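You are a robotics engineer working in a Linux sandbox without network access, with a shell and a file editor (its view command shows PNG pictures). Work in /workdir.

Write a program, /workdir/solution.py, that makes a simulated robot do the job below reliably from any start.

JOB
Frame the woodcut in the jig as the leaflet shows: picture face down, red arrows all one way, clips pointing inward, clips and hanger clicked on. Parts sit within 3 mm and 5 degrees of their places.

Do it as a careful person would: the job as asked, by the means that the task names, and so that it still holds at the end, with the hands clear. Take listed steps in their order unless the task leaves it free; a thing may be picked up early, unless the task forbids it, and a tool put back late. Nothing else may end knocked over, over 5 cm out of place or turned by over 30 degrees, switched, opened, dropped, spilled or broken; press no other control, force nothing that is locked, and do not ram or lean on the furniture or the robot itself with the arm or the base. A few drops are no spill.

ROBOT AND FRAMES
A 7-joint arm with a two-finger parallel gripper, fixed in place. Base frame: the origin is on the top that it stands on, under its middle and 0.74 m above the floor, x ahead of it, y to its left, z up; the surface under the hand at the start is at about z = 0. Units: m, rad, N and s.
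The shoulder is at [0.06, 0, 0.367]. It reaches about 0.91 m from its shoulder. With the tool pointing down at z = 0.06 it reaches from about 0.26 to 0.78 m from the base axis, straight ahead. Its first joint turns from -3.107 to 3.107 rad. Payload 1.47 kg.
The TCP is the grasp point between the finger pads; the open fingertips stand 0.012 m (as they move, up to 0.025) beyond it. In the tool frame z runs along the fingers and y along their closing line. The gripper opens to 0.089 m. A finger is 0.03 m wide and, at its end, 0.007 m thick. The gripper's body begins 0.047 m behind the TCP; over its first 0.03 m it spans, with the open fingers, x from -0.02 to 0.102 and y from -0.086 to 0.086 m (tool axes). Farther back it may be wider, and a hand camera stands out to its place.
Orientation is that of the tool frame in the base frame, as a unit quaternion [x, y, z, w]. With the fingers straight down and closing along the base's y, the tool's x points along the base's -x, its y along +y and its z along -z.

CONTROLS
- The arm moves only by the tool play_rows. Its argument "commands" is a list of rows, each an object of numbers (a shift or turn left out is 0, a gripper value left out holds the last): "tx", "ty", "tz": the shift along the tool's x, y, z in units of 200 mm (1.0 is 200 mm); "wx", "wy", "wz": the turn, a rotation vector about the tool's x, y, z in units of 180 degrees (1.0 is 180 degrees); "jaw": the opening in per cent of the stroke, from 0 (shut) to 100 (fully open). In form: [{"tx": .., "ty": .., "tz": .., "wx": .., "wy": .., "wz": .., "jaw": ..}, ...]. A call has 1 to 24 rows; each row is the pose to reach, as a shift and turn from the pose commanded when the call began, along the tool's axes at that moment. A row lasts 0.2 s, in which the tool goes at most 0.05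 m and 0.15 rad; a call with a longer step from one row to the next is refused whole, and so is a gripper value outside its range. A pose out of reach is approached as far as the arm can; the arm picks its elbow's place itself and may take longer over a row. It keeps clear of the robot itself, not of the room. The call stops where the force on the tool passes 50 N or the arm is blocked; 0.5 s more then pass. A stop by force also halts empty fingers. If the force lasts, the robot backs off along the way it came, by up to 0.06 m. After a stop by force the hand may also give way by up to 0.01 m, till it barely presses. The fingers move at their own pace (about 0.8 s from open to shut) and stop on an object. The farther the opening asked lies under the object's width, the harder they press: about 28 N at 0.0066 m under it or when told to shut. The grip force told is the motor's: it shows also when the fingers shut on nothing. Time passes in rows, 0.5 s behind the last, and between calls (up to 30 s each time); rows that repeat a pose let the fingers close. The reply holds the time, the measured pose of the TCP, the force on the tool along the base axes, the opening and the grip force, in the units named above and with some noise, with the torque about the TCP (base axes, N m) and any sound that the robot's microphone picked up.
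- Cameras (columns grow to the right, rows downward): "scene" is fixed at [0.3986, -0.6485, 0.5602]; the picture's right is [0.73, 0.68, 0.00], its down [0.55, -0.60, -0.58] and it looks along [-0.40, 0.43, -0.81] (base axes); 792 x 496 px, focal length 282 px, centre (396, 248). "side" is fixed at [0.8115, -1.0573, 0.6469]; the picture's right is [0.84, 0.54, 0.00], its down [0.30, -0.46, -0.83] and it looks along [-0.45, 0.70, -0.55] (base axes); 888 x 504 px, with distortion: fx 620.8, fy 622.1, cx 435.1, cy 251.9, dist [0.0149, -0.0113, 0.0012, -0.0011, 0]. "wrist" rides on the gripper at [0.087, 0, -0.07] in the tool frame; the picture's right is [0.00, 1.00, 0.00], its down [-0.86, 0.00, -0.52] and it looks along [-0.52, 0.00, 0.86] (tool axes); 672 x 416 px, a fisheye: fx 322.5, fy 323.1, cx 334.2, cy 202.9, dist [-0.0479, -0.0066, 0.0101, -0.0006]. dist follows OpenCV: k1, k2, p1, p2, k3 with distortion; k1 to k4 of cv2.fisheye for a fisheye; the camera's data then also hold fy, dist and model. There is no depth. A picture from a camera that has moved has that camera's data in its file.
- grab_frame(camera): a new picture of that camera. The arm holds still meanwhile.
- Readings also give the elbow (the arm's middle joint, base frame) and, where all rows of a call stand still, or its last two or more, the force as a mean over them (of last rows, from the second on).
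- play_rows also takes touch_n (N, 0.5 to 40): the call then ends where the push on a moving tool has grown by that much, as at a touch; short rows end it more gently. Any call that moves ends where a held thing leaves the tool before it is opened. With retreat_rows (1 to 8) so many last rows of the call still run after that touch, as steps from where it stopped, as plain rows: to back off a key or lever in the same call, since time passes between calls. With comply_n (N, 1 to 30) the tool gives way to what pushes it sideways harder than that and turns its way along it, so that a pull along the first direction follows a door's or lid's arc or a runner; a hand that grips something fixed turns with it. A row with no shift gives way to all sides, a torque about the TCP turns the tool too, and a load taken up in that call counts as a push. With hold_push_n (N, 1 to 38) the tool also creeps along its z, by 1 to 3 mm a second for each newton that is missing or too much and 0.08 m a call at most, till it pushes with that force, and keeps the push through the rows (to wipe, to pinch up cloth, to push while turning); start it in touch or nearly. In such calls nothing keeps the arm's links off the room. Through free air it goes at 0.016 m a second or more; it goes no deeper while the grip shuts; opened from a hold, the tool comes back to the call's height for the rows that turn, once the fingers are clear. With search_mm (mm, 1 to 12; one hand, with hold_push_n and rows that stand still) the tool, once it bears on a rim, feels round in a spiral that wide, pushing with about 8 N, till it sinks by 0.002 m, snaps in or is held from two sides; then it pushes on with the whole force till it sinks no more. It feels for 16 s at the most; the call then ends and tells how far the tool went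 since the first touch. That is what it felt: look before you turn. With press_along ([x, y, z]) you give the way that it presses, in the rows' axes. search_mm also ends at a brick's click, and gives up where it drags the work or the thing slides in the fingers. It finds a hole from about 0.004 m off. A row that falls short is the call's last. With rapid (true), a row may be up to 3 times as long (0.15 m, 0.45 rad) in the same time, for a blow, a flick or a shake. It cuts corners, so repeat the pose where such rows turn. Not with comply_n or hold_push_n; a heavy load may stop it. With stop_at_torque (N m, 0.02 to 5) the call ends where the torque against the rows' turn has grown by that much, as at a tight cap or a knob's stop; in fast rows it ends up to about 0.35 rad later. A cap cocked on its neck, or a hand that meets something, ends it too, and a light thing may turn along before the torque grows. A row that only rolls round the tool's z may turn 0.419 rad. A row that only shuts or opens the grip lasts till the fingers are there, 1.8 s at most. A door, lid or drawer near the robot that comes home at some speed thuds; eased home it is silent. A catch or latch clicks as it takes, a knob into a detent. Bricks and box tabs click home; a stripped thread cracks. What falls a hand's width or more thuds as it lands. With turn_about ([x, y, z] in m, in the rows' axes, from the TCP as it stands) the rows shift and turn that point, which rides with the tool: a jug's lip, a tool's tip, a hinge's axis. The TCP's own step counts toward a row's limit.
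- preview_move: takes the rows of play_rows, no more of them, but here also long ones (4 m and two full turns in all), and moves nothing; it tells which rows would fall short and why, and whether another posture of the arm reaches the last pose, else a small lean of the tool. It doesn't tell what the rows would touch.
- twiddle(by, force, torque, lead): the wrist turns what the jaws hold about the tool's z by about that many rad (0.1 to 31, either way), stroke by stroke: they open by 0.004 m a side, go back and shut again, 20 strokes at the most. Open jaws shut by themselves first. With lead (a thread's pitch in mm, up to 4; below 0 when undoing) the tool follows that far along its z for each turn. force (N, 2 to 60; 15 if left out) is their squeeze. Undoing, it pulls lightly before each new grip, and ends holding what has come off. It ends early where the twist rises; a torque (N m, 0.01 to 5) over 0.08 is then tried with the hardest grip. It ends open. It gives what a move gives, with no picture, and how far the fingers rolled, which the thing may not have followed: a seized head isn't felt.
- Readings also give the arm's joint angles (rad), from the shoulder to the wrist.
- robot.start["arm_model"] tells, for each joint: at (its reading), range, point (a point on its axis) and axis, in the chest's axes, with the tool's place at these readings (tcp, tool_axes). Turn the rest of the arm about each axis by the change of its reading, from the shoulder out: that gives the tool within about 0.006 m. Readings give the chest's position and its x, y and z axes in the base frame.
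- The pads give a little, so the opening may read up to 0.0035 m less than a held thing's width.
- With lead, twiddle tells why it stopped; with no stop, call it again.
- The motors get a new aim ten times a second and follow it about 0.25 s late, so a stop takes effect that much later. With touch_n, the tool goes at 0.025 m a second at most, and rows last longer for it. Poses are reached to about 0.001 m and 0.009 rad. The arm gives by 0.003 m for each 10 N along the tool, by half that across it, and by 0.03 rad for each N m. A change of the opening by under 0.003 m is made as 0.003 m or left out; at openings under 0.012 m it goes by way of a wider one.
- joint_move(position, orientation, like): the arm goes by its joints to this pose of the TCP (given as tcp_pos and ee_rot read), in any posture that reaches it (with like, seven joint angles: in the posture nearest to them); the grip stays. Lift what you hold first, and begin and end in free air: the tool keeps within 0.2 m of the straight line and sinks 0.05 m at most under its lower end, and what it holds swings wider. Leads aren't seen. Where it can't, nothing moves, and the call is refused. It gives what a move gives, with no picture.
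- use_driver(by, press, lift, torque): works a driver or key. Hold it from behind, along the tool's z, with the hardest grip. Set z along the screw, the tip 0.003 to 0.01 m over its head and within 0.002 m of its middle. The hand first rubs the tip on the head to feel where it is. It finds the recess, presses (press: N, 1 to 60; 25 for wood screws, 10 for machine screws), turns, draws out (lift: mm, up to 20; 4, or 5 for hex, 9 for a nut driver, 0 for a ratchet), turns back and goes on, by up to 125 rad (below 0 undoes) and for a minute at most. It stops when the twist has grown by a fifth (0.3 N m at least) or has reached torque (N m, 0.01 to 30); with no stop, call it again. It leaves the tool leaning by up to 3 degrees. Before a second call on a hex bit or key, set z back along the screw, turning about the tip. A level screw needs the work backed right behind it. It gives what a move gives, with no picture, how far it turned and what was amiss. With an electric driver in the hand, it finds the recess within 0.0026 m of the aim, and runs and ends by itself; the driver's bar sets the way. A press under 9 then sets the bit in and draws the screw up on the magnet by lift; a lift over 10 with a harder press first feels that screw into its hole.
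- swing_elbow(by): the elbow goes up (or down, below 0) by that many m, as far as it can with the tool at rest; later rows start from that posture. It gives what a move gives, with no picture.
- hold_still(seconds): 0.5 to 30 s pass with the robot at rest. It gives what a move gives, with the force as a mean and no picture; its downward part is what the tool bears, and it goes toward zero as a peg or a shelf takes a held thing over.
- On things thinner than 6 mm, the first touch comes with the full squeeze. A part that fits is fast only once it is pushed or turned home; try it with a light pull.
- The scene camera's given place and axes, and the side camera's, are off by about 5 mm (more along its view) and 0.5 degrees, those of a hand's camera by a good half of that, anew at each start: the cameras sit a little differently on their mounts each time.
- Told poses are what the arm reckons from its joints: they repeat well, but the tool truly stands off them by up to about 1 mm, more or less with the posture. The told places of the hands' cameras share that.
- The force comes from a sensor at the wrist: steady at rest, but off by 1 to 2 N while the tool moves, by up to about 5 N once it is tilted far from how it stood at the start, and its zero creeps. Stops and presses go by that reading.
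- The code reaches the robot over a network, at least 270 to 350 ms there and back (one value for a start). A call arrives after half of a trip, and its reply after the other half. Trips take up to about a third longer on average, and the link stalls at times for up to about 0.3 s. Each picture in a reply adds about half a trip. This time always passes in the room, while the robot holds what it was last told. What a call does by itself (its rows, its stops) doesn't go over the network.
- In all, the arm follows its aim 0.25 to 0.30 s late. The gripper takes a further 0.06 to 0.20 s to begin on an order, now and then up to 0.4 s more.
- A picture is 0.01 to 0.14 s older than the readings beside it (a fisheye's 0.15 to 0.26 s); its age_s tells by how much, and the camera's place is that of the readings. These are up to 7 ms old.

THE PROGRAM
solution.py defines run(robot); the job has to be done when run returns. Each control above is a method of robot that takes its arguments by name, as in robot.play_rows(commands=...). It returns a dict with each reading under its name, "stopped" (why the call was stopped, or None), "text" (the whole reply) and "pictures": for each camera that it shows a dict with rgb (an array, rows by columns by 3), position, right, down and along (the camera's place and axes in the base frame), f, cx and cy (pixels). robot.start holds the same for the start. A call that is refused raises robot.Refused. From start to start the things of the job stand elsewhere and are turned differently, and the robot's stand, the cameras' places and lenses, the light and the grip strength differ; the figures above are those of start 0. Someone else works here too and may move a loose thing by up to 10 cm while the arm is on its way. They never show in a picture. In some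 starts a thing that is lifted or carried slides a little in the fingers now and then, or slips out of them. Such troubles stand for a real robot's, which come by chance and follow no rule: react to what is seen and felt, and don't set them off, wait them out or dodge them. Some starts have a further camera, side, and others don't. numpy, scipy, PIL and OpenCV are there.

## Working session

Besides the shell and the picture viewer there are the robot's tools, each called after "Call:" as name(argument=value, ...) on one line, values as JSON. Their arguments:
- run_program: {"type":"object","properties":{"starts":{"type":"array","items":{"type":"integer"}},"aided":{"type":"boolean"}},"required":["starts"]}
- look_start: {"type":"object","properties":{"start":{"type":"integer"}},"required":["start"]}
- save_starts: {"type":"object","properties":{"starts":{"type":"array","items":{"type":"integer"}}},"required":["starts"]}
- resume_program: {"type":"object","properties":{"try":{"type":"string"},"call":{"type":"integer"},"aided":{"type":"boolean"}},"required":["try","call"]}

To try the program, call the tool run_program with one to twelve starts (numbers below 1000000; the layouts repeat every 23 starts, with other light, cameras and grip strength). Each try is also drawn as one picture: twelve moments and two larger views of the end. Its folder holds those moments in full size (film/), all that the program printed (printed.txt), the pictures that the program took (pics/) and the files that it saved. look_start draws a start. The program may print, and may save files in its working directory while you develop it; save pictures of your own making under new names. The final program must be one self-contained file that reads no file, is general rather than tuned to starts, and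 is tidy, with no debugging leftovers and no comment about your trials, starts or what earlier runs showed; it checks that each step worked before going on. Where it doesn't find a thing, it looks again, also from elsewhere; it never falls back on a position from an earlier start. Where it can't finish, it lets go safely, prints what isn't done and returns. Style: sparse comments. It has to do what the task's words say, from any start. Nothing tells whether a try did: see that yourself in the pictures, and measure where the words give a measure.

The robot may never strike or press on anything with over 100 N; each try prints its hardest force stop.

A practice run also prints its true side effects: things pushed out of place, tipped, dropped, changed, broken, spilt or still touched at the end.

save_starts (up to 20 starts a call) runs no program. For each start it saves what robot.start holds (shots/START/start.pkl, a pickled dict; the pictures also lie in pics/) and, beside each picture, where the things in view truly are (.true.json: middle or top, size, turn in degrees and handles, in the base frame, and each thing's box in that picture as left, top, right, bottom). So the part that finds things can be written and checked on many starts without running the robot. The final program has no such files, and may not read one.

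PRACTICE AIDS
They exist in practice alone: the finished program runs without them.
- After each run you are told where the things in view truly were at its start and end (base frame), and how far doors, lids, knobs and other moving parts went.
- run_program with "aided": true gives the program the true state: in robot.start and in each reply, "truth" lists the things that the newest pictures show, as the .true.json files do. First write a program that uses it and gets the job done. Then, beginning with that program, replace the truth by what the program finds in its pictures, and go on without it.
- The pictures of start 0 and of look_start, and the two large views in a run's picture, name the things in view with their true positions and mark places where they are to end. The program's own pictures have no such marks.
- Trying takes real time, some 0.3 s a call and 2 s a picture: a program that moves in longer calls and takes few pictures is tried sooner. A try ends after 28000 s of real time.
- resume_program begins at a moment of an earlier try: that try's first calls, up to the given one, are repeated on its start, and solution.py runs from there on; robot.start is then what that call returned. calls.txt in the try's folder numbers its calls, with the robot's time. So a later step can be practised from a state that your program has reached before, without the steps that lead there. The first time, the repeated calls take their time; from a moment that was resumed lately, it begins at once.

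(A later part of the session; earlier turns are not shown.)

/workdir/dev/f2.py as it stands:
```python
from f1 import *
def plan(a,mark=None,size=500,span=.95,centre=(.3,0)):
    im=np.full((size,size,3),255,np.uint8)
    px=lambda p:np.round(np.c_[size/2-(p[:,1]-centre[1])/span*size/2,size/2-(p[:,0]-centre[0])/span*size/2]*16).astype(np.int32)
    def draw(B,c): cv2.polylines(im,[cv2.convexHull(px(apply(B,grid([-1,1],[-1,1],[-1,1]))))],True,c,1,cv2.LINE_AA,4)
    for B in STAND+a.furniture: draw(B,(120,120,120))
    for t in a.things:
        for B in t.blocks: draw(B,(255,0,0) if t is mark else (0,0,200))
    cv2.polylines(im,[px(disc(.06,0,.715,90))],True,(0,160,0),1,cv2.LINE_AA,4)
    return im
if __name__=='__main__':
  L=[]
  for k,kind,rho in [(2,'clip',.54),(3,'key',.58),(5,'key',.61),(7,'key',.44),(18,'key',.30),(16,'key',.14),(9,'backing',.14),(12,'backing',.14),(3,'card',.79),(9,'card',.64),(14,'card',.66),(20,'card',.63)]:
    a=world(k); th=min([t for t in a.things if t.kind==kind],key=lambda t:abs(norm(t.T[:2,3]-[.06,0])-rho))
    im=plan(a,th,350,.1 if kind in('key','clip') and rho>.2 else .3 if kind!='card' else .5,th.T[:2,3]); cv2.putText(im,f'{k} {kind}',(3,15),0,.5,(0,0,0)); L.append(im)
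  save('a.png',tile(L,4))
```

```bash
cd /workdir/runs; cut -c1-170 020_start0/log.txt
```

```text
[17 28s] cal True [-1.2, 4.2, -2.8, -0.3, 0.3, -0.1]
[65 121s] noted 15 views 17 missing []
[65 121s] STEP 1 long rail
[69 159s]   sight long rail [0.68] moved [0.4, -0.1, 0.0, -0.1]  true[-0.5, -0.0, 0.0, 0.1] tilt0
[75 169s]   took long rail tilt 0 w 22 22.0 fits True short 0.0 part tilt 0
[78 175s]   hold 0.7 [0.5, -0.1, 0.6] o 22.0 true[-0.3, 0.5, -0.0, 0.3] tilt0
[80 180s]    height 0.1 F [-0.1, 0.7, 0.2]
[86 186s]   fitted True [0.61] [0.3, -0.3, -0.3] true[-0.5, 0.2, -0.1, 0.1] tilt0
[86 186s] STEP 2 long rail
[90 193s]   sight long rail [0.82] moved [-0.2, -0.1, 0.0, 0.0]  true[-0.6, -0.5, 0.0, 0.1] tilt0
[96 203s]   took long rail tilt 15 w 22 22.0 fits False short -0.5 part tilt 0
[101 213s]   set aside
[105 221s]   sight long rail [0.78] moved [0.4, 0.1, 0.0, -0.2]  true[-0.4, -0.1, 0.0, 0.2] tilt0
[111 231s]   took long rail tilt 0 w 22 22.0 fits True short -0.3 part tilt 0
[114 237s]   hold 0.6 [0.0, 0.2, 0.0] o 22.0 true[-0.6, -0.6, -0.2, 0.2] tilt0
[116 242s]    height -0.5 F [-0.2, 0.2, 0.5]
[122 249s]   fitted True [0.77] [0.1, -0.0, -0.1] true[-0.4, -0.2, -0.1, 0.1] tilt0
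[122 249s] STEP 3 short rail
[126 254s]   sight short rail [0.72] moved [0.1, -0.1, 0.0, 0.2]  true[-0.4, -0.4, 0.0, -0.4] tilt0
[132 264s]   took short rail tilt 0 w 22 22.0 fits True short 0.7 part tilt 0
[134 273s]     STOP play_rows stopped in row 10: the held thing left the tool; the commanded pose is now the measured one
[134 273s]   TROUBLE the part has slipped out
[146 294s]   EXAMINE short rail True 27 s [150.9, -56.2, 1.8] tilt 90 off 26 true[0.0, -10.8, 17.7, 0.4] tilt90
[150 321s]   sight short rail [0.72] moved [0.8, 0.2, 0.0, -0.4]  true[-0.6, 0.3, 0.0, -0.3] tilt0
[156 331s]   took short rail tilt 0 w 22 22.0 fits True short 0.2 part tilt 0
[158 339s]     STOP play_rows stopped in row 6: the held thing left the tool; the commanded pose is now the measured one
[158 339s]   TROUBLE the part has slipped out
[170 360s]   EXAMINE short rail False 28 s
[173 384s] noted 1 views [] missing ['short rail']
[176 390s] noted 1 views [('short rail', [119.0, -125.2, -9.1, 70.6])] missing []
[180 397s]   sight short rail [0.73] moved [0.1, -0.1, 0.0, -0.2]  true[0.5, -0.1, 0.0, -0.3] tilt0
[186 407s]   took short rail tilt 0 w 22 22.0 fits True short -0.6 part tilt 0
[189 412s]   hold 0.66 [-0.4, 0.4, 0.1] o 22.0 true[-0.3, -0.1, 0.1, 0.3] tilt1
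[191 417s]    height -0.2 F [-0.3, -0.6, 0.6]
[197 424s]   fitted True [0.6] [-0.3, -0.2, -0.2] true[-0.7, -0.4, -0.1, 0.1] tilt0
[197 424s] STEP 4 short rail
[203 438s]   took short rail tilt 90 w 22 22.0 fits False short -0.0 part tilt 90
[203 438s]   TROUBLE there is no room for the short rail
[215 457s]   EXAMINE short rail True 22 s [148.4, -54.0, 2.0] tilt 90 off 3 true[0.6, -11.1, 17.1, 0.0] tilt90
[221 486s]   took short rail tilt 90 w 22 22.0 fits False short 0.0 part tilt 90
[221 486s]   TROUBLE there is no room for the short rail
[233 505s]   EXAMINE short rail True 25 s [147.7, -54.2, 2.4] tilt 90 off 1 true[3.6, -11.9, 17.6, -3.6] tilt90
[239 537s]   took short rail tilt 90 w 22 22.0 fits False short -0.0 part tilt 90
[239 537s]   TROUBLE there is no room for the short rail
[240 540s]     STOP play_rows stopped in row 3: the held thing left the tool; the commanded pose is now the measured one
[240 540s]   TROUBLE the part has slipped out
[252 558s]   EXAMINE short rail True 25 s [137.5, -36.8, 1.6] tilt 90 off 20 true[0.0, -10.7, 17.2, 0.3] tilt90
[258 590s]   took short rail tilt 90 w 22 22.0 fits False short 0.0 part tilt 90
[258 590s]   TROUBLE there is no room for the short rail
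[270 609s]   EXAMINE short rail True 22 s [143.0, -32.0, 2.1] tilt 90 off 7 true[0.3, -11.3, 17.8, 0.0] tilt90
[276 637s]   took short rail tilt 90 w 22 22.0 fits False short 0.0 part tilt 90
[276 637s]   TROUBLE there is no room for the short rail
[288 658s]   EXAMINE short rail False 23 s
[291 681s] noted 1 views [] missing ['short rail']
[294 687s] noted 1 views [('short rail', [144.7, -27.2, -9.1, 99.8])] missing []
[298 693s]   sight short rail [0.2] moved [0.0, 0.0, 0.0, 0.0]  true[0.2, 0.3, 0.0, 0.3] tilt34
[298 693s]   TROUBLE the short rail is no longer where it was
[310 714s]   EXAMINE short rail True 25 s [159.6, -23.8, -2.1] tilt 106 off 15 true[-0.8, 2.4, 16.8, 0.8] tilt34
[310 714s]   TROUBLE the short rail is out of reach
[322 754s]   EXAMINE short rail False 24 s
[325 776s] noted 1 views [('short rail', [144.5, -27.3, -9.1, 99.7])] missing []
[329 782s]   sight short rail [0.21] moved [-0.0, 0.0, 0.0, -0.0]  true[0.2, 0.1, 0.0, 0.4] tilt34
[329 782s]   TROUBLE the short rail is no longer where it was
[341 806s]   EXAMINE short rail True 24 s [141.8, -27.9, -9.6] tilt 11 off 3 true[0.4, -2.6, 1.0, 0.5] tilt34
[348 837s]   TROUBLE the grip on the short rail failed
[360 860s]   EXAMINE short rail True 24 s [144.9, -26.3, -4.7] tilt 19 off 4 true[0.4, -5.8, -2.7, 0.4] tilt19
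[366 889s]   took short rail tilt 0 w 22 22.0 fits False short -0.4 part tilt 19
[371 900s]   set aside
[375 904s]   sight short rail [0.8] moved [0.3, -0.2, 0.0, -0.2]  true[-0.3, 0.2, 0.0, 0.2] tilt0
[381 914s]   took short rail tilt 0 w 22 22.0 fits True short -0.3 part tilt 0
[385 926s]   hold 0.72 [-0.4, 0.1, 0.3] o 22.0 true[-0.3, 0.3, 0.1, -0.0] tilt0
[387 931s]    height -0.4 F [-0.6, 0.2, 0.4]
[395 941s]   fitted True [0.49] [0.2, -0.0, 0.0] true[-1.0, 0.4, -0.1, 0.1] tilt0
[395 941s] STEP 5 key
[399 949s]   sight key [0.44] moved [-0.7, -0.3, 0.0, -0.6]  true[0.5, -0.3, 0.0, -0.2] tilt0
[405 959s]   took key tilt 0 w 9.5 9.5 fits True short 0.1 part tilt 0
[409 971s]   hold 0.0 [-0.6, -0.1, 0.8] o 9.5 true[-1.0, 0.1, 0.3, 0.1] tilt0
[411 975s]    height 0.5 F [-0.6, -0.9, -0.4]
[416 984s]    height 0.3 F [-1.0, -0.7, 0.6]
[423 994s]   fitted True [0.52] [-0.3, -0.2, 0.6] true[-0.6, 0.4, 0.4, 0.1] tilt0
[423 994s] STEP 6 key
[429 1006s]   sight key [0.55] moved [0.6, -0.2, 0.0, 1.8]  true[-1.0, -0.1, 0.0, -0.4] tilt0
[435 1017s]   took key tilt 0 w 9.5 9.5 fits True short -0.3 part tilt 0
[439 1027s]   hold 0.1 [1.1, 0.4, -0.8] o 9.5 true[-0.5, 0.6, 0.6, 0.1] tilt0
[441 1032s]    height 0.5 F [-1.0, -0.9, -0.1]
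[446 1040s]    height 0.4 F [-1.0, -0.8, 0.1]
[453 1050s]   fitted True [0.52] [-0.3, 0.0, 3.0] true[-0.2, -0.1, 0.4, 3.1] tilt0
[453 1050s] STEP 7 key
[457 1056s]   sight key [0.43] moved [0.3, 0.5, 0.0, 1.4]  true[-0.6, -0.1, 0.0, 0.2] tilt0
[463 1067s]   took key tilt 0 w 9.5 9.5 fits True short -0.0 part tilt 0
[467 1078s]   hold 0.05 [0.2, 0.4, -0.6] o 9.5 true[-0.5, -0.2, 0.1, 0.2] tilt0
[469 1082s]    height 0.5 F [-1.1, -0.7, -0.1]
[474 1091s]    height 0.5 F [-0.9, -1.1, 0.3]
[481 1100s]   fitted True [0.9] [-0.4, -0.1, 0.7] true[-0.4, -0.3, 0.4, 0.1] tilt0
[481 1100s] STEP 8 key
[485 1107s]   sight key [0.44] moved [0.7, 0.4, 0.0, 4.5]  true[-0.6, -0.8, 0.0, -4.0] tilt0
[491 1118s]   took key tilt 0 w 9.5 9.5 fits True short -0.3 part tilt 0
[495 1128s]   hold 0.0 [-0.4, -0.1, -0.7] o 9.5 true[-1.3, 0.2, 0.5, 0.0] tilt2
[497 1132s]    height 0.8 F [-1.3, -0.1, 1.9]
[502 1141s]    height 0.4 F [-0.9, -1.3, 0.2]
[509 1150s]   fitted True [0.85] [-0.1, -0.2, -0.3] true[-0.4, 0.4, 0.4, 0.1] tilt0
[509 1150s] STEP 9 pane
[513 1156s]   sight pane [0.93, 0.44] moved [-0.8, 0.2, 0.0, 0.1]  true[0.1, -0.3, 0.0, -0.4] tilt0
[519 1168s]   took pane tilt 0 w 58 58.0 fits True short 0.1 part tilt 0
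[523 1180s]   hold 0.57 [-0.1, -0.0, 0.2] o 58.0 true[1.6, 0.0, -9.4, 0.5] tilt8
[523 1180s]    height 18.5 F [-1.0, -1.2, -0.9]
[525 1184s]    height 0.1 F [-1.0, -1.3, -0.7]
[530 1193s]    height -0.3 F [-1.0, -1.4, 0.2]
[531 1194s]   fitted True [] [0.0, 0.0, 0.0] 
[531 1194s] STEP 10 mount
[536 1203s]   sight mount [0.78, 0.25] moved [-0.2, 0.4, 0.0, -0.0]  true[-0.0, -0.4, 0.0, -0.4] tilt0
[542 1214s]   took mount tilt 0 w 58 58.0 fits True short 0.0 part tilt 0
[547 1229s]   hold 0.82 [-0.7, -0.1, 0.7] o 58.0 true[2.2, 0.6, -8.1, 0.4] tilt6
[547 1229s]    height 14.6 F [-1.0, -1.3, -0.8]
[549 1233s]    height -0.3 F [-0.7, -1.0, 1.0]
[554 1242s]    height -0.4 F [-0.8, -1.3, 0.1]
[555 1243s]   fitted True [] [0.0, 0.0, 0.0] 
[555 1243s] STEP 11 card
[559 1248s]   sight card [0.93, 0.45] moved [0.0, -0.2, 0.0, -0.3] UP true[-0.5, -0.1, 0.0, 179.7] tilt0
[563 1256s]   sight card [0.94, 0.46] moved [-0.2, -0.0, 0.0, 0.2] UP true[-0.3, -0.0, 0.0, 179.6] tilt0
[569 1267s]   took card tilt 35 w 58 58.0 fits True short 0.7 part tilt 0
[573 1276s]   carry FELL BACK
[578 1288s]   turned
[582 1295s]   sight card [0.41, 0.96] moved [12.1, -0.6, 0.0, 179.2]  
[586 1303s]   sight card [0.41, 0.94] moved [0.5, 0.2, 0.0, -0.0]  
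[593 1315s]   took card tilt 0 w 58 58.0 fits True short 0.2 part tilt 0
[594 1321s]     STOP play_rows stopped in row 22: the held thing left the tool; the commanded pose is now the measured one
[594 1321s]   TROUBLE the part has slipped out
[607 1343s]   EXAMINE card True 20 s [16.0, -98.5, 9.5] tilt 16 off 14 true[-2.4, -4.7, -17.8, 177.2] tilt164
[613 1367s]   took card tilt 0 w 58 58.0 fits False short 0.6 part tilt 16
[618 1377s]   set aside
[622 1382s]   sight card [0.41, 0.95] moved [0.0, 0.4, 0.0, -0.2]  true[0.5, 0.5, 0.0, -179.8] tilt180
[629 1394s]   took card tilt 0 w 58 58.0 fits True short 0.0 part tilt 0
[632 1400s]   hold 0.36 [-1.0, 0.0, 0.6] o 58.0 true[-0.3, 1.0, -6.7, -179.9] tilt175
[632 1400s]    height 14.7 F [-1.0, -1.1, -0.9]
[634 1404s]    height 0.8 F [-0.7, -1.5, 0.8]
[639 1413s]    height 0.1 F [-0.8, -1.2, -0.2]
[640 1414s]   fitted True [] [0.0, 0.0, 0.0] 
[640 1414s] STEP 12 backing
[644 1422s]   sight backing [0.73, 0.35] moved [-1.0, -0.2, 0.0, -0.1]  true[1.0, 0.8, 0.0, -0.2] tilt0
[650 1433s]   took backing tilt 0 w 58 58.0 fits True short 0.2 part tilt 0
[654 1444s]   hold 0.68 [0.0, -0.9, 0.2] o 58.0 true[1.6, 0.7, -6.0, 0.1] tilt4
[654 1444s]    height 12.3 F [-0.8, -1.4, -0.9]
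[656 1448s]    height 0.7 F [-0.9, -1.4, -0.8]
[661 1457s]    height 0.7 F [-0.9, -1.3, -0.6]
[662 1458s]   fitted True [] [0.0, 0.0, 0.0] 
[662 1458s] STEP 13 clip
[668 1468s]   sight clip [0.81] moved [-0.4, 0.6, 0.0, -0.2]  true[0.3, 0.1, 0.0, 0.3] tilt0
[674 1478s]   took clip tilt 0 w 12.1 12.1 fits True short 0.5 part tilt 0
[678 1490s]   hold 0.44 [0.4, -0.1, -0.2] o 12.1 true[0.6, -0.3, -0.0, 0.1] tilt0
[680 1494s]    height 1.3 F [-0.7, -1.2, -0.2]
[681 1497s]     heard snap
[690 1508s]   fitted True [0.75] [0.2, 0.2, 0.6] true[0.9, 0.5, -0.1, 0.1] tilt0
[690 1508s] STEP 14 clip
[694 1518s]   sight clip [0.87] moved [-0.4, -0.6, 0.0, 2.4]  true[-0.3, 0.1, 0.0, 0.6] tilt0
[700 1528s]   took clip tilt 0 w 12.1 12.1 fits True short 0.2 part tilt 0
[703 1533s]   hold 0.65 [-0.4, 0.0, -0.1] o 12.1 true[-0.5, 0.9, 0.0, 0.1] tilt1
[705 1537s]    height 1.0 F [-0.9, -1.4, -0.4]
[706 1540s]     heard snap
[713 1549s]   fitted True [0.73] [1.7, -0.4, -0.6] true[1.5, 0.4, -0.1, 0.1] tilt0
[713 1549s] STEP 15 clip
[717 1558s]   sight clip [0.84] moved [-0.5, -0.3, 0.0, 2.5]  true[0.1, -0.2, 0.0, 0.9] tilt0
[723 1568s]   took clip tilt 0 w 12.1 12.1 fits True short 0.1 part tilt 0
[726 1574s]   hold 0.3 [0.3, -0.0, 0.1] o 12.1 true[0.4, -0.4, 0.0, 1.0] tilt0
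[728 1578s]    height 1.3 F [-0.6, -1.2, 0.0]
[729 1581s]     heard snap
[736 1590s]   fitted True [0.67] [-0.2, 0.8, 1.7] true[0.3, 0.7, -0.1, 0.1] tilt0
[736 1590s] STEP 16 clip
[740 1596s]   sight clip [0.81] moved [-1.4, -4.9, 0.0, -2.6]  true[1.0, 0.0, 0.0, 0.1] tilt0
[746 1606s]   took clip tilt 0 w 12.1 12.1 fits True short 0.2 part tilt 0
[751 1622s]   hold 0.33 [-0.3, -0.0, -0.1] o 12.1 true[0.3, -0.4, 0.6, 0.2] tilt0
[753 1626s]    height 1.2 F [-1.1, -1.6, -0.3]
[754 1630s]     heard snap
[764 1642s]   fitted True [0.77] [0.7, 0.4, 0.1] true[1.1, 0.0, -0.1, 0.1] tilt0
[764 1642s] STEP 17 hanger
[768 1648s]   sight hanger [0.65, 0.62] moved [1.1, 0.2, 0.0, -0.2]  
[774 1658s]   took hanger tilt 0 w 10.1 10.1 fits True short 0.2 part tilt 0
[778 1668s]   hold 0.48 [0.1, -0.1, -0.5] o 10.1 
[780 1671s]    height 6.6 F [-0.8, -1.6, -0.3]
[781 1689s]    height 1.4 F [-0.3, -0.2, 7.9]
[782 1692s]     heard snap
[782 1692s]     STOP play_rows stopped in row 11: the force on the tool passed its limit at 50 N (the readings are from after the stop); the commanded pose is now the mea
[789 1700s]   fitted True [0.56] [-0.1, -1.0, 1.0] 
```

View /workdir/runs/020_start0/film.png

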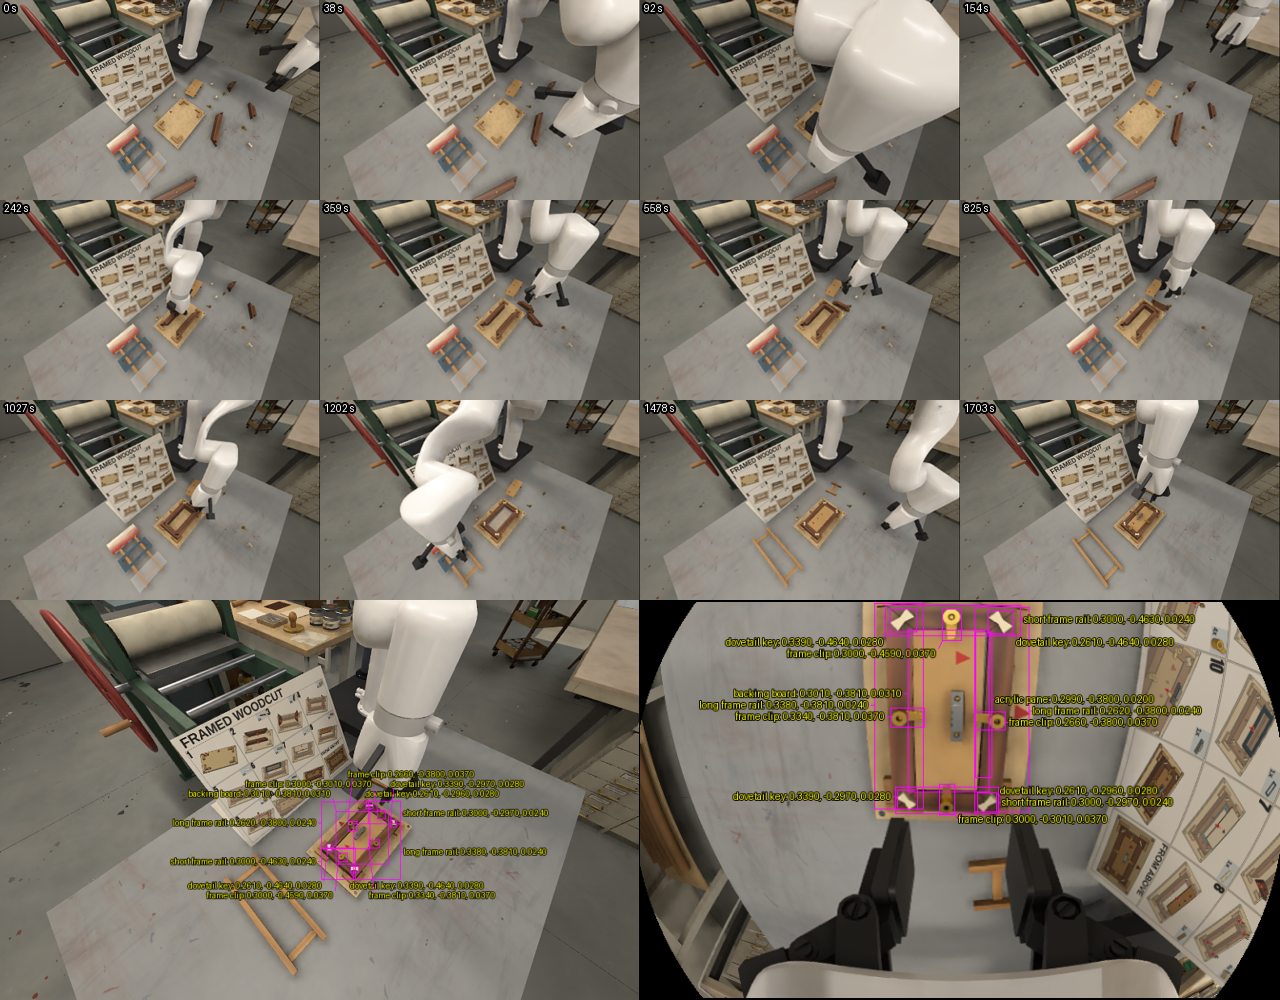

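```bash
cd /workdir/runs; grep -vE "height|took.*fits True|sight" 020_start4/log.txt | cut -c1-150; tail -7 020_start4/log.txt; ls 020_start0 | head -80 | tr '\n' ' '
```

```text
[17 26s] cal True [1.9, -2.8, -0.4, -0.2, 0.4, 0.3]
[55 95s] noted 12 views 17 missing []
[55 95s] STEP 1 long rail
[68 145s]   hold 0.74 [-0.2, -0.1, 0.2] o 22.0 true[-0.2, 0.2, -0.8, -0.3] tilt0
[73 151s]   hold 0.76 [-0.2, -0.0, 0.4] o 22.0 true[-0.2, -0.4, -0.7, -0.3] tilt0
[81 161s]   fitted True [0.75] [-0.9, -0.3, 0.1] true[-0.5, 0.0, -0.1, -0.2] tilt0
[81 161s] STEP 2 long rail
[92 179s]   TROUBLE the grip on the long rail failed
[106 200s]   EXAMINE long rail True 22 s [-132.3, -307.8, -9.1] tilt 0 off 71 true[-0.5, -0.3, 0.0, 0.1] tilt0
[119 235s]   took long rail tilt 15 w 22 22.0 fits False short -0.3 part tilt 0
[124 245s]   set aside
[138 270s]   hold 0.64 [-0.3, -0.1, 0.1] o 22.0 true[-1.2, 0.6, -0.4, -0.1] tilt0
[146 282s]   fitted True [0.63] [-0.0, -0.6, -0.0] true[-0.8, 0.0, -0.1, -0.2] tilt0
[146 282s] STEP 3 short rail
[159 305s]   hold 0.38 [0.7, 0.6, -0.3] o 22.0 true[0.1, -0.5, -2.0, -0.3] tilt0
[167 317s]   fitted True [0.56] [-0.7, -0.3, 0.1] true[-0.3, -0.6, -0.1, -0.2] tilt0
[167 317s] STEP 4 short rail
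[181 342s]   hold 0.73 [-0.7, 0.1, 0.2] o 22.0 true[-0.2, 0.9, -0.0, -0.2] tilt0
[191 356s]   fitted True [0.48] [0.2, -0.4, 0.1] true[-0.3, 0.6, -0.1, -0.2] tilt0
[191 356s] STEP 5 key
[206 379s]   hold 0.11 [-0.9, 0.2, 0.5] o 9.5 true[0.6, 0.6, 0.7, -0.4] tilt0
[220 400s]   fitted True [0.52] [-0.1, -0.5, 0.5] true[0.0, 0.2, 0.4, -0.2] tilt0
[220 400s] STEP 6 key
[233 422s]   hold 0.13 [-0.6, 0.3, -0.1] o 9.5 true[-0.5, -0.2, 0.5, -0.4] tilt0
[247 443s]   fitted True [0.48] [-0.8, 0.2, -0.2] true[-1.3, 0.2, 0.4, -0.2] tilt0
[247 443s] STEP 7 key
[260 472s]     STOP play_rows stopped in row 12: the held thing left the tool; the commanded pose is now the measured one
[260 472s]   TROUBLE the part has slipped out
[272 491s]   EXAMINE key True 9 s [-160.3, -53.4, -9.1] tilt 0 off 39 true[0.4, -0.6, -0.0, -0.4] tilt0
[288 524s]   hold 0.07 [0.3, -0.3, -0.2] o 9.5 true[0.7, -0.4, -0.5, -0.3] tilt0
[302 544s]   fitted True [0.48] [-0.4, -0.4, -1.4] true[0.0, -0.4, 0.4, -2.2] tilt0
[302 544s] STEP 8 key
[317 566s]   hold 0.03 [-0.5, 0.3, 0.4] o 9.5 true[0.1, -0.1, 0.5, -0.5] tilt0
[331 587s]   fitted True [0.56] [-0.4, -0.9, 0.4] true[0.1, -0.1, 0.4, -0.2] tilt0
[331 587s] STEP 9 pane
[342 605s]   took pane tilt 25 w 58 58.1 fits False short 2.1 part tilt 0
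[348 620s]   set aside
[365 652s]   hold 0.65 [-0.6, 0.7, 0.9] o 58.1 true[-1.7, -0.0, -8.9, -0.3] tilt7
[373 667s]   fitted True [] [0.0, 0.0, -0.0] 
[373 667s] STEP 10 mount
[389 696s]   hold 0.8 [0.7, -0.5, -1.7] o 58.1 true[2.5, 0.2, -11.1, -0.8] tilt8
[397 710s]   fitted True [] [0.0, 0.0, -0.0] 
[397 710s] STEP 11 card
[417 744s]   carry FELL BACK
[422 755s]   turned
[441 790s]   hold 0.62 [0.6, -0.4, -0.2] o 58.1 true[0.1, 0.9, -6.0, 179.7] tilt175
[449 803s]   fitted True [] [0.0, 0.0, -0.0] 
[449 803s] STEP 12 backing
[463 829s]   hold 0.52 [0.3, -0.5, -0.4] o 58.1 true[1.3, 0.3, -5.8, 0.1] tilt4
[471 842s]   fitted True [] [0.0, 0.0, -0.0] 
[471 842s] STEP 13 clip
[486 866s]   hold 0.39 [-0.1, 0.1, -0.1] o 11.9 true[0.0, -1.1, 0.3, -0.3] tilt0
[489 879s]     heard snap
[489 879s]     STOP play_rows stopped in row 3: it sank and bears again, or is held from two sides; the commanded pose is now the measured one
[497 890s]   fitted True [0.68] [1.6, 1.1, -0.3] true[1.7, -0.5, -0.1, -0.2] tilt0
[497 890s] STEP 14 clip
[510 913s]   hold 0.57 [-0.0, -0.1, -0.3] o 11.9 true[-0.4, 0.0, -0.2, -0.2] tilt0
[513 925s]     heard snap
[513 925s]     STOP play_rows stopped in row 3: it sank and bears again, or is held from two sides; the commanded pose is now the measured one
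[521 936s]   fitted True [0.69] [0.4, 1.0, 0.3] true[0.7, 1.8, -0.1, -0.2] tilt0
[521 936s] STEP 15 clip
[534 959s]   hold 0.33 [0.1, -0.0, -0.1] o 11.9 true[-0.2, -0.8, 0.3, -0.2] tilt1
[537 966s]     heard snap
[544 974s]   fitted True [0.63] [0.9, 1.6, -0.3] true[0.1, 1.3, -0.1, -0.2] tilt0
[544 974s] STEP 16 clip
[554 992s]   took clip tilt 15 w 12.1 11.9 fits False short -0.6 part tilt 0
[555 994s]     STOP play_rows stopped in row 5: the held thing left the tool; the commanded pose is now the measured one
[555 994s]   TROUBLE the part has slipped out
[566 1016s]   EXAMINE clip True 20 s [417.1, -78.5, -8.7] tilt 0 off 65 true[1.0, 0.7, -0.4, -0.8] tilt0
[584 1057s]   took clip tilt 15 w 12.1 11.9 fits False short 0.2 part tilt 0
[589 1066s]   set aside
[603 1092s]   hold 0.48 [-0.3, 0.1, -0.1] o 11.9 true[0.9, 0.2, -0.2, -0.4] tilt0
[606 1107s]     heard snap
[606 1107s]     STOP play_rows stopped in row 3: it sank and bears again, or is held from two sides; the commanded pose is now the measured one
[614 1117s]   fitted True [0.65] [1.6, 1.4, -0.7] true[2.3, 1.3, -0.1, -0.2] tilt0
[614 1117s] STEP 17 hanger
[630 1144s]   hold 0.58 [1.3, -0.3, -0.6] o 10.1 
[634 1168s]     heard snap
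[641 1176s]   fitted True [0.69] [0.7, -1.4, 0.2] 
[620 1125s]   sight hanger [0.52, 0.43] moved [0.3, -0.1, 0.0, 0.5]  
[626 1135s]   took hanger tilt 0 w 10.1 10.1 fits True short 0.0 part tilt 0
[630 1144s]   hold 0.58 [1.3, -0.3, -0.6] o 10.1 
[632 1147s]    height 6.6 F [0.3, -0.7, -1.0]
[633 1165s]    height 1.8 F [-5.1, 1.2, 8.9]
[634 1168s]     heard snap
[641 1176s]   fitted True [0.69] [0.7, -1.4, 0.2] 
calls.txt ck1.pkl ck10.pkl ck11.pkl ck12.pkl ck13.pkl ck14.pkl ck15.pkl ck16.pkl ck17.pkl ck2.pkl ck3.pkl ck4.pkl ck5.pkl ck6.pkl ck7.pkl ck8.pkl ck9.pkl exam146.pkl exam170.pkl exam215.pkl exam233.pkl exam252.pkl exam270.pkl exam288.pkl exam310.pkl exam322.pkl exam341.pkl exam360.pkl exam607.pkl film film.png fits0.png fits1.png fits2.png hold114.pkl hold189.pkl hold385.pkl hold409.pkl hold439.pkl hold467.pkl hold495.pkl hold523.pkl hold547.pkl hold632.pkl hold654.pkl hold678.pkl hold703.pkl hold726.pkl hold751.pkl hold778.pkl hold78.pkl log.txt pics printed.txt sight105.pkl sight126.pkl sight150.pkl sight180.pkl sight298.pkl sight329.pkl sight375.pkl sight399.pkl sight429.pkl sight457.pkl sight485.pkl sight513.pkl sight536.pkl sight559.pkl sight563.pkl sight582.pkl sight586.pkl sight622.pkl sight644.pkl sight668.pkl sight69.pkl sight694.pkl sight717.pkl sight740.pkl sight768.pkl 
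```

```bash
cd /workdir; sed -n 4,14p runs/020_start4/log.txt | cut -c1-150; cat dev/m8.py; cat dev/xp.py | head -60
```

```text
[59 131s]   sight long rail [0.51] moved [1.4, 1.2, 0.0, -0.1]  true[-0.0, -0.3, 0.0, -0.4] tilt0
[65 141s]   took long rail tilt 0 w 22 22.0 fits True short 0.3 part tilt 0
[68 145s]   hold 0.74 [-0.2, -0.1, 0.2] o 22.0 true[-0.2, 0.2, -0.8, -0.3] tilt0
[70 149s]    height 4.8 F [-0.4, 0.3, -0.6]
[73 151s]   hold 0.76 [-0.2, -0.0, 0.4] o 22.0 true[-0.2, -0.4, -0.7, -0.3] tilt0
[75 155s]    height -0.1 F [-0.6, 0.8, 0.6]
[81 161s]   fitted True [0.75] [-0.9, -0.3, 0.1] true[-0.5, 0.0, -0.1, -0.2] tilt0
[81 161s] STEP 2 long rail
[85 167s]   sight long rail [0.78] moved [0.3, -0.4, 0.0, 0.0]  true[-0.4, -0.8, 0.0, -0.1] tilt0
[92 179s]   TROUBLE the grip on the long rail failed
[106 200s]   EXAMINE long rail True 22 s [-132.3, -307.8, -9.1] tilt 0 off 71 true[-0.5, -0.3, 0.0, 0.1] tilt0
# dry run of carry planning with a mock arm
from f1 import *
from f2 import plan
class Mock(Framer):
    def follow(s,poses,step=20,opening=None,**o):
        path=[T for A,B in zip([s.aim,*poses],poses) for T in between(A,B,step*MM)]
        w=s.chain.track(s.joints,path); s.trace=path
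        s.put(poses[-1],w[-1] if w is not None else s.joints,opening); s.rows+=len(path)
    def put(s,T,q,opening=None):
        s.aim=T; s.state=dict(s.state,tcp_pos=T[:3,3],ee_rot=Rotation.from_matrix(T[:3,:3]).as_quat()); s.state['joint angles']=q
        if opening is not None: s.state['opening']=(opening or s.w)*MM
    def swing(s,T,q): s.put(T,q); s.swung=True
    def look(s): pass
    def sight(s,*a): pass
    def choose_grip(s,*a):
        g=super().choose_grip(*a)
        if g and s.held is None: s.w=g.width
        return g
    def carry(s,way):
        s.swung=False; s.rows=0; t=time.time(); super().carry(way); s.notes.append((s.held.kind,s.swung,s.rows,time.time()-t))
        if not s.swung: s.paths.append(np.array([(T@s.hold)[:3,3] for T in s.trace]))
    def insert(s,slot):
        T=s.seat(s.held,slot,s.hold); way=[lifted(T,z) for z in range(12,60,3)]; way=[way[np.argmax(s.hand_room(way,s.opening,s.hold)>5)],T]
        s.carry(way); s.held=s.hold=None; s.move(lifted(s.aim,40)); return True
    def is_fitted(s,th,slot): th.T=slot; return True
    def missing(s): return []
L=[]
for k in map(int,sys.argv[1:]):
    a=world(k,Mock); a.notes=[]; a.paths=[]; a.rows=0; im=plan(a,None,500,.5,a.jig[:2,3]+[.05,0]); t=time.time(); err=''
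    try:
        for kind,slot in STEPS[:-1]:
            for i in range(4):
                if a.fit(kind,a.jig@slot): break
            else: err+=' stuck '+kind
    except Trouble as e: err=str(e)
    print(k,round(time.time()-t),'s fell back',[n[0] for n in a.notes if n[1]],'rows',np.percentile([n[2] for n in a.notes],[50,100]),'max z',round(max(p[:,2].max() for p in a.paths)/MM),err)
    for p in a.paths:
        c=a.jig[:2,3]+[.05,0]; uv=np.c_[250-(p[:,1]-c[1])*500,250-(p[:,0]-c[0])*500].astype(int)
        for u,v,z in zip(uv,uv[1:],p[:,2]): cv2.line(im,tuple(u.tolist()),tuple(v.tolist()),(int(min(255,z*4000)),int(max(0,200-z*4000)),0))
    L.append(im)
save('a.png',tile(L[:6],3))
import sys; sys.path.insert(0,'/workdir/dev')
from core import *
NAMES={'long frame rail':'long rail','short frame rail':'short rail','dovetail key':'key','acrylic pane':'pane','window mount':'mount','woodcut card':'card','backing board':'backing','frame clip':'clip','sawtooth hanger':'hanger'}
def true_things(L):
    out=[]
    for t in L:
        k=NAMES.get(t['name'])
        if not k: continue
        T=pose(*t['centre'][:2],t['foot_top_z'][0],t['yaw']*DEG)
        if 'rail' in k: T=T@shift(0,-3)
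        if k=='clip': T=T@shift(yaw=90)@shift(-6.3)
        out.append((k,T))
    return out
class Counter:
    def __init__(s,r,n=0): s.r=r; s.n=n; s.start=r.start; s.Refused=r.Refused
    def __getattr__(s,name):
        def f(**k):
            s.n+=1; return getattr(s.r,name)(**k)
        return f
class X:
    def __init__(s,robot,resume=None):
        if resume:
            s.__dict__.update(pickle.load(open(f'/workdir/dev/ck_{resume}.pkl','rb'))); s.robot=s.arm.robot=Counter(robot,s.n)
        else:
            s.robot=Counter(robot); s.arm=Arm(s.robot); s.M=inv(s.arm.tcp)@told_pose(robot.start['pictures']['wrist'])
            s.things=true_things(robot.start['truth']); s.placed=[]; s.B=np.eye(4); s.C=np.eye(4)
        s.shots=[]
    def ck(s,name):
        s.n=s.robot.n; s.arm.robot=None; pickle.dump({k:v for k,v in s.__dict__.items() if k not in('robot','shots')},open(f'/workdir/dev/ck_{name}.pkl','wb')); s.arm.robot=s.robot; print('CK',name,s.n)
    def say(s,tag):
        a=s.arm; r=a.state; e=six(inv(a.aim)@a.tcp)
        print(tag,'t',r['t'],'inJ',six(inv(s.J)@a.tcp)[:3] if hasattr(s,'J') else '','err',e,'F',r['contact_force'],'o',round(a.opening,1),r['grip_force'],(r['stopped'] or '')[11:150].replace('the force on the tool changed by as much as was asked; the commanded pose now lies on the row\'s line, as far along as the tool got','TOUCH'),{k:v for k,v in r.items() if not k.startswith('stopped') and k not in ('stopped','text','t','tcp_pos','ee_rot','contact_force','ft_torque','opening','grip_force','joint angles','elbow',"joints allow a turn about the tool's z of",'chest position','chest axes','truth','pictures','arm_model','mean force')} or '')
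    def look(s):
        g=s.robot.grab_frame(camera='wrist'); p=g['pictures']['wrist']; v=View(p,s.B@told_pose(p)@s.C); v.tcp=v.T@inv(s.M); v.reading=s.arm.tcp; v.opening=s.arm.opening
        v.mask_hand(v.tcp,s.arm.opening); s.truth=g.get('truth')
        e=six(inv(s.arm.tcp)@v.tcp)
        if hasattr(s,'J') and (np.abs(e[:3]).max()>0.7 or np.abs(e[3:]).max()>0.2): print('   pic-vs-reading',e)
        return v
    def side(s): s.robot.grab_frame(camera='side')
    def fly(s,T,z=0.12):
        a=s.arm
        if a.aim[2,3]<z-0.002: a.move(lifted(a.aim,(z-a.aim[2,3])/MM))
        U=lifted(T,max(0,z-T[2,3])/MM); Q=a.chain.postures(U)
        a.swing(U,min(Q,key=lambda q:abs(q[2])+abs(q[4])+0.05*abs(q[6]-a.state['joint angles'][6])))
        if T[2,3]<z: a.move(T)
    def settle(s,T,n=3,tol=0.3):
        a=s.arm; aim=T; E=[]
        for i in range(n):
            a.follow(between(a.aim,shift(3,3,5)@aim,0.01)+between(shift(3,3,5)@aim,aim,0.003))
            e=inv(T)@a.tcp; E.append(six(e)[[0,1,2,5]])
            if norm(e[:2,3])<tol*MM: break
            aim=aim@inv(e)
        print('  settle',*E)
    def calibrate(s,J):
        V=[]; a=s.arm
        for x,y,z,yaw,t in [(20,0,130,0,0),(0,20,130,90,0),(-20,0,130,180,0),(0,0,70,180,0)]:
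            s.fly(J@shift(x,y,z,yaw)@hand(t),0.07); R=[a.tcp]
            for k in range(3): a.rest(); R.append(a.tcp)
            print('drift',*[six(inv(R[-1])@r)[:3] for r in R[:-1]])
            V.append(s.look())
```

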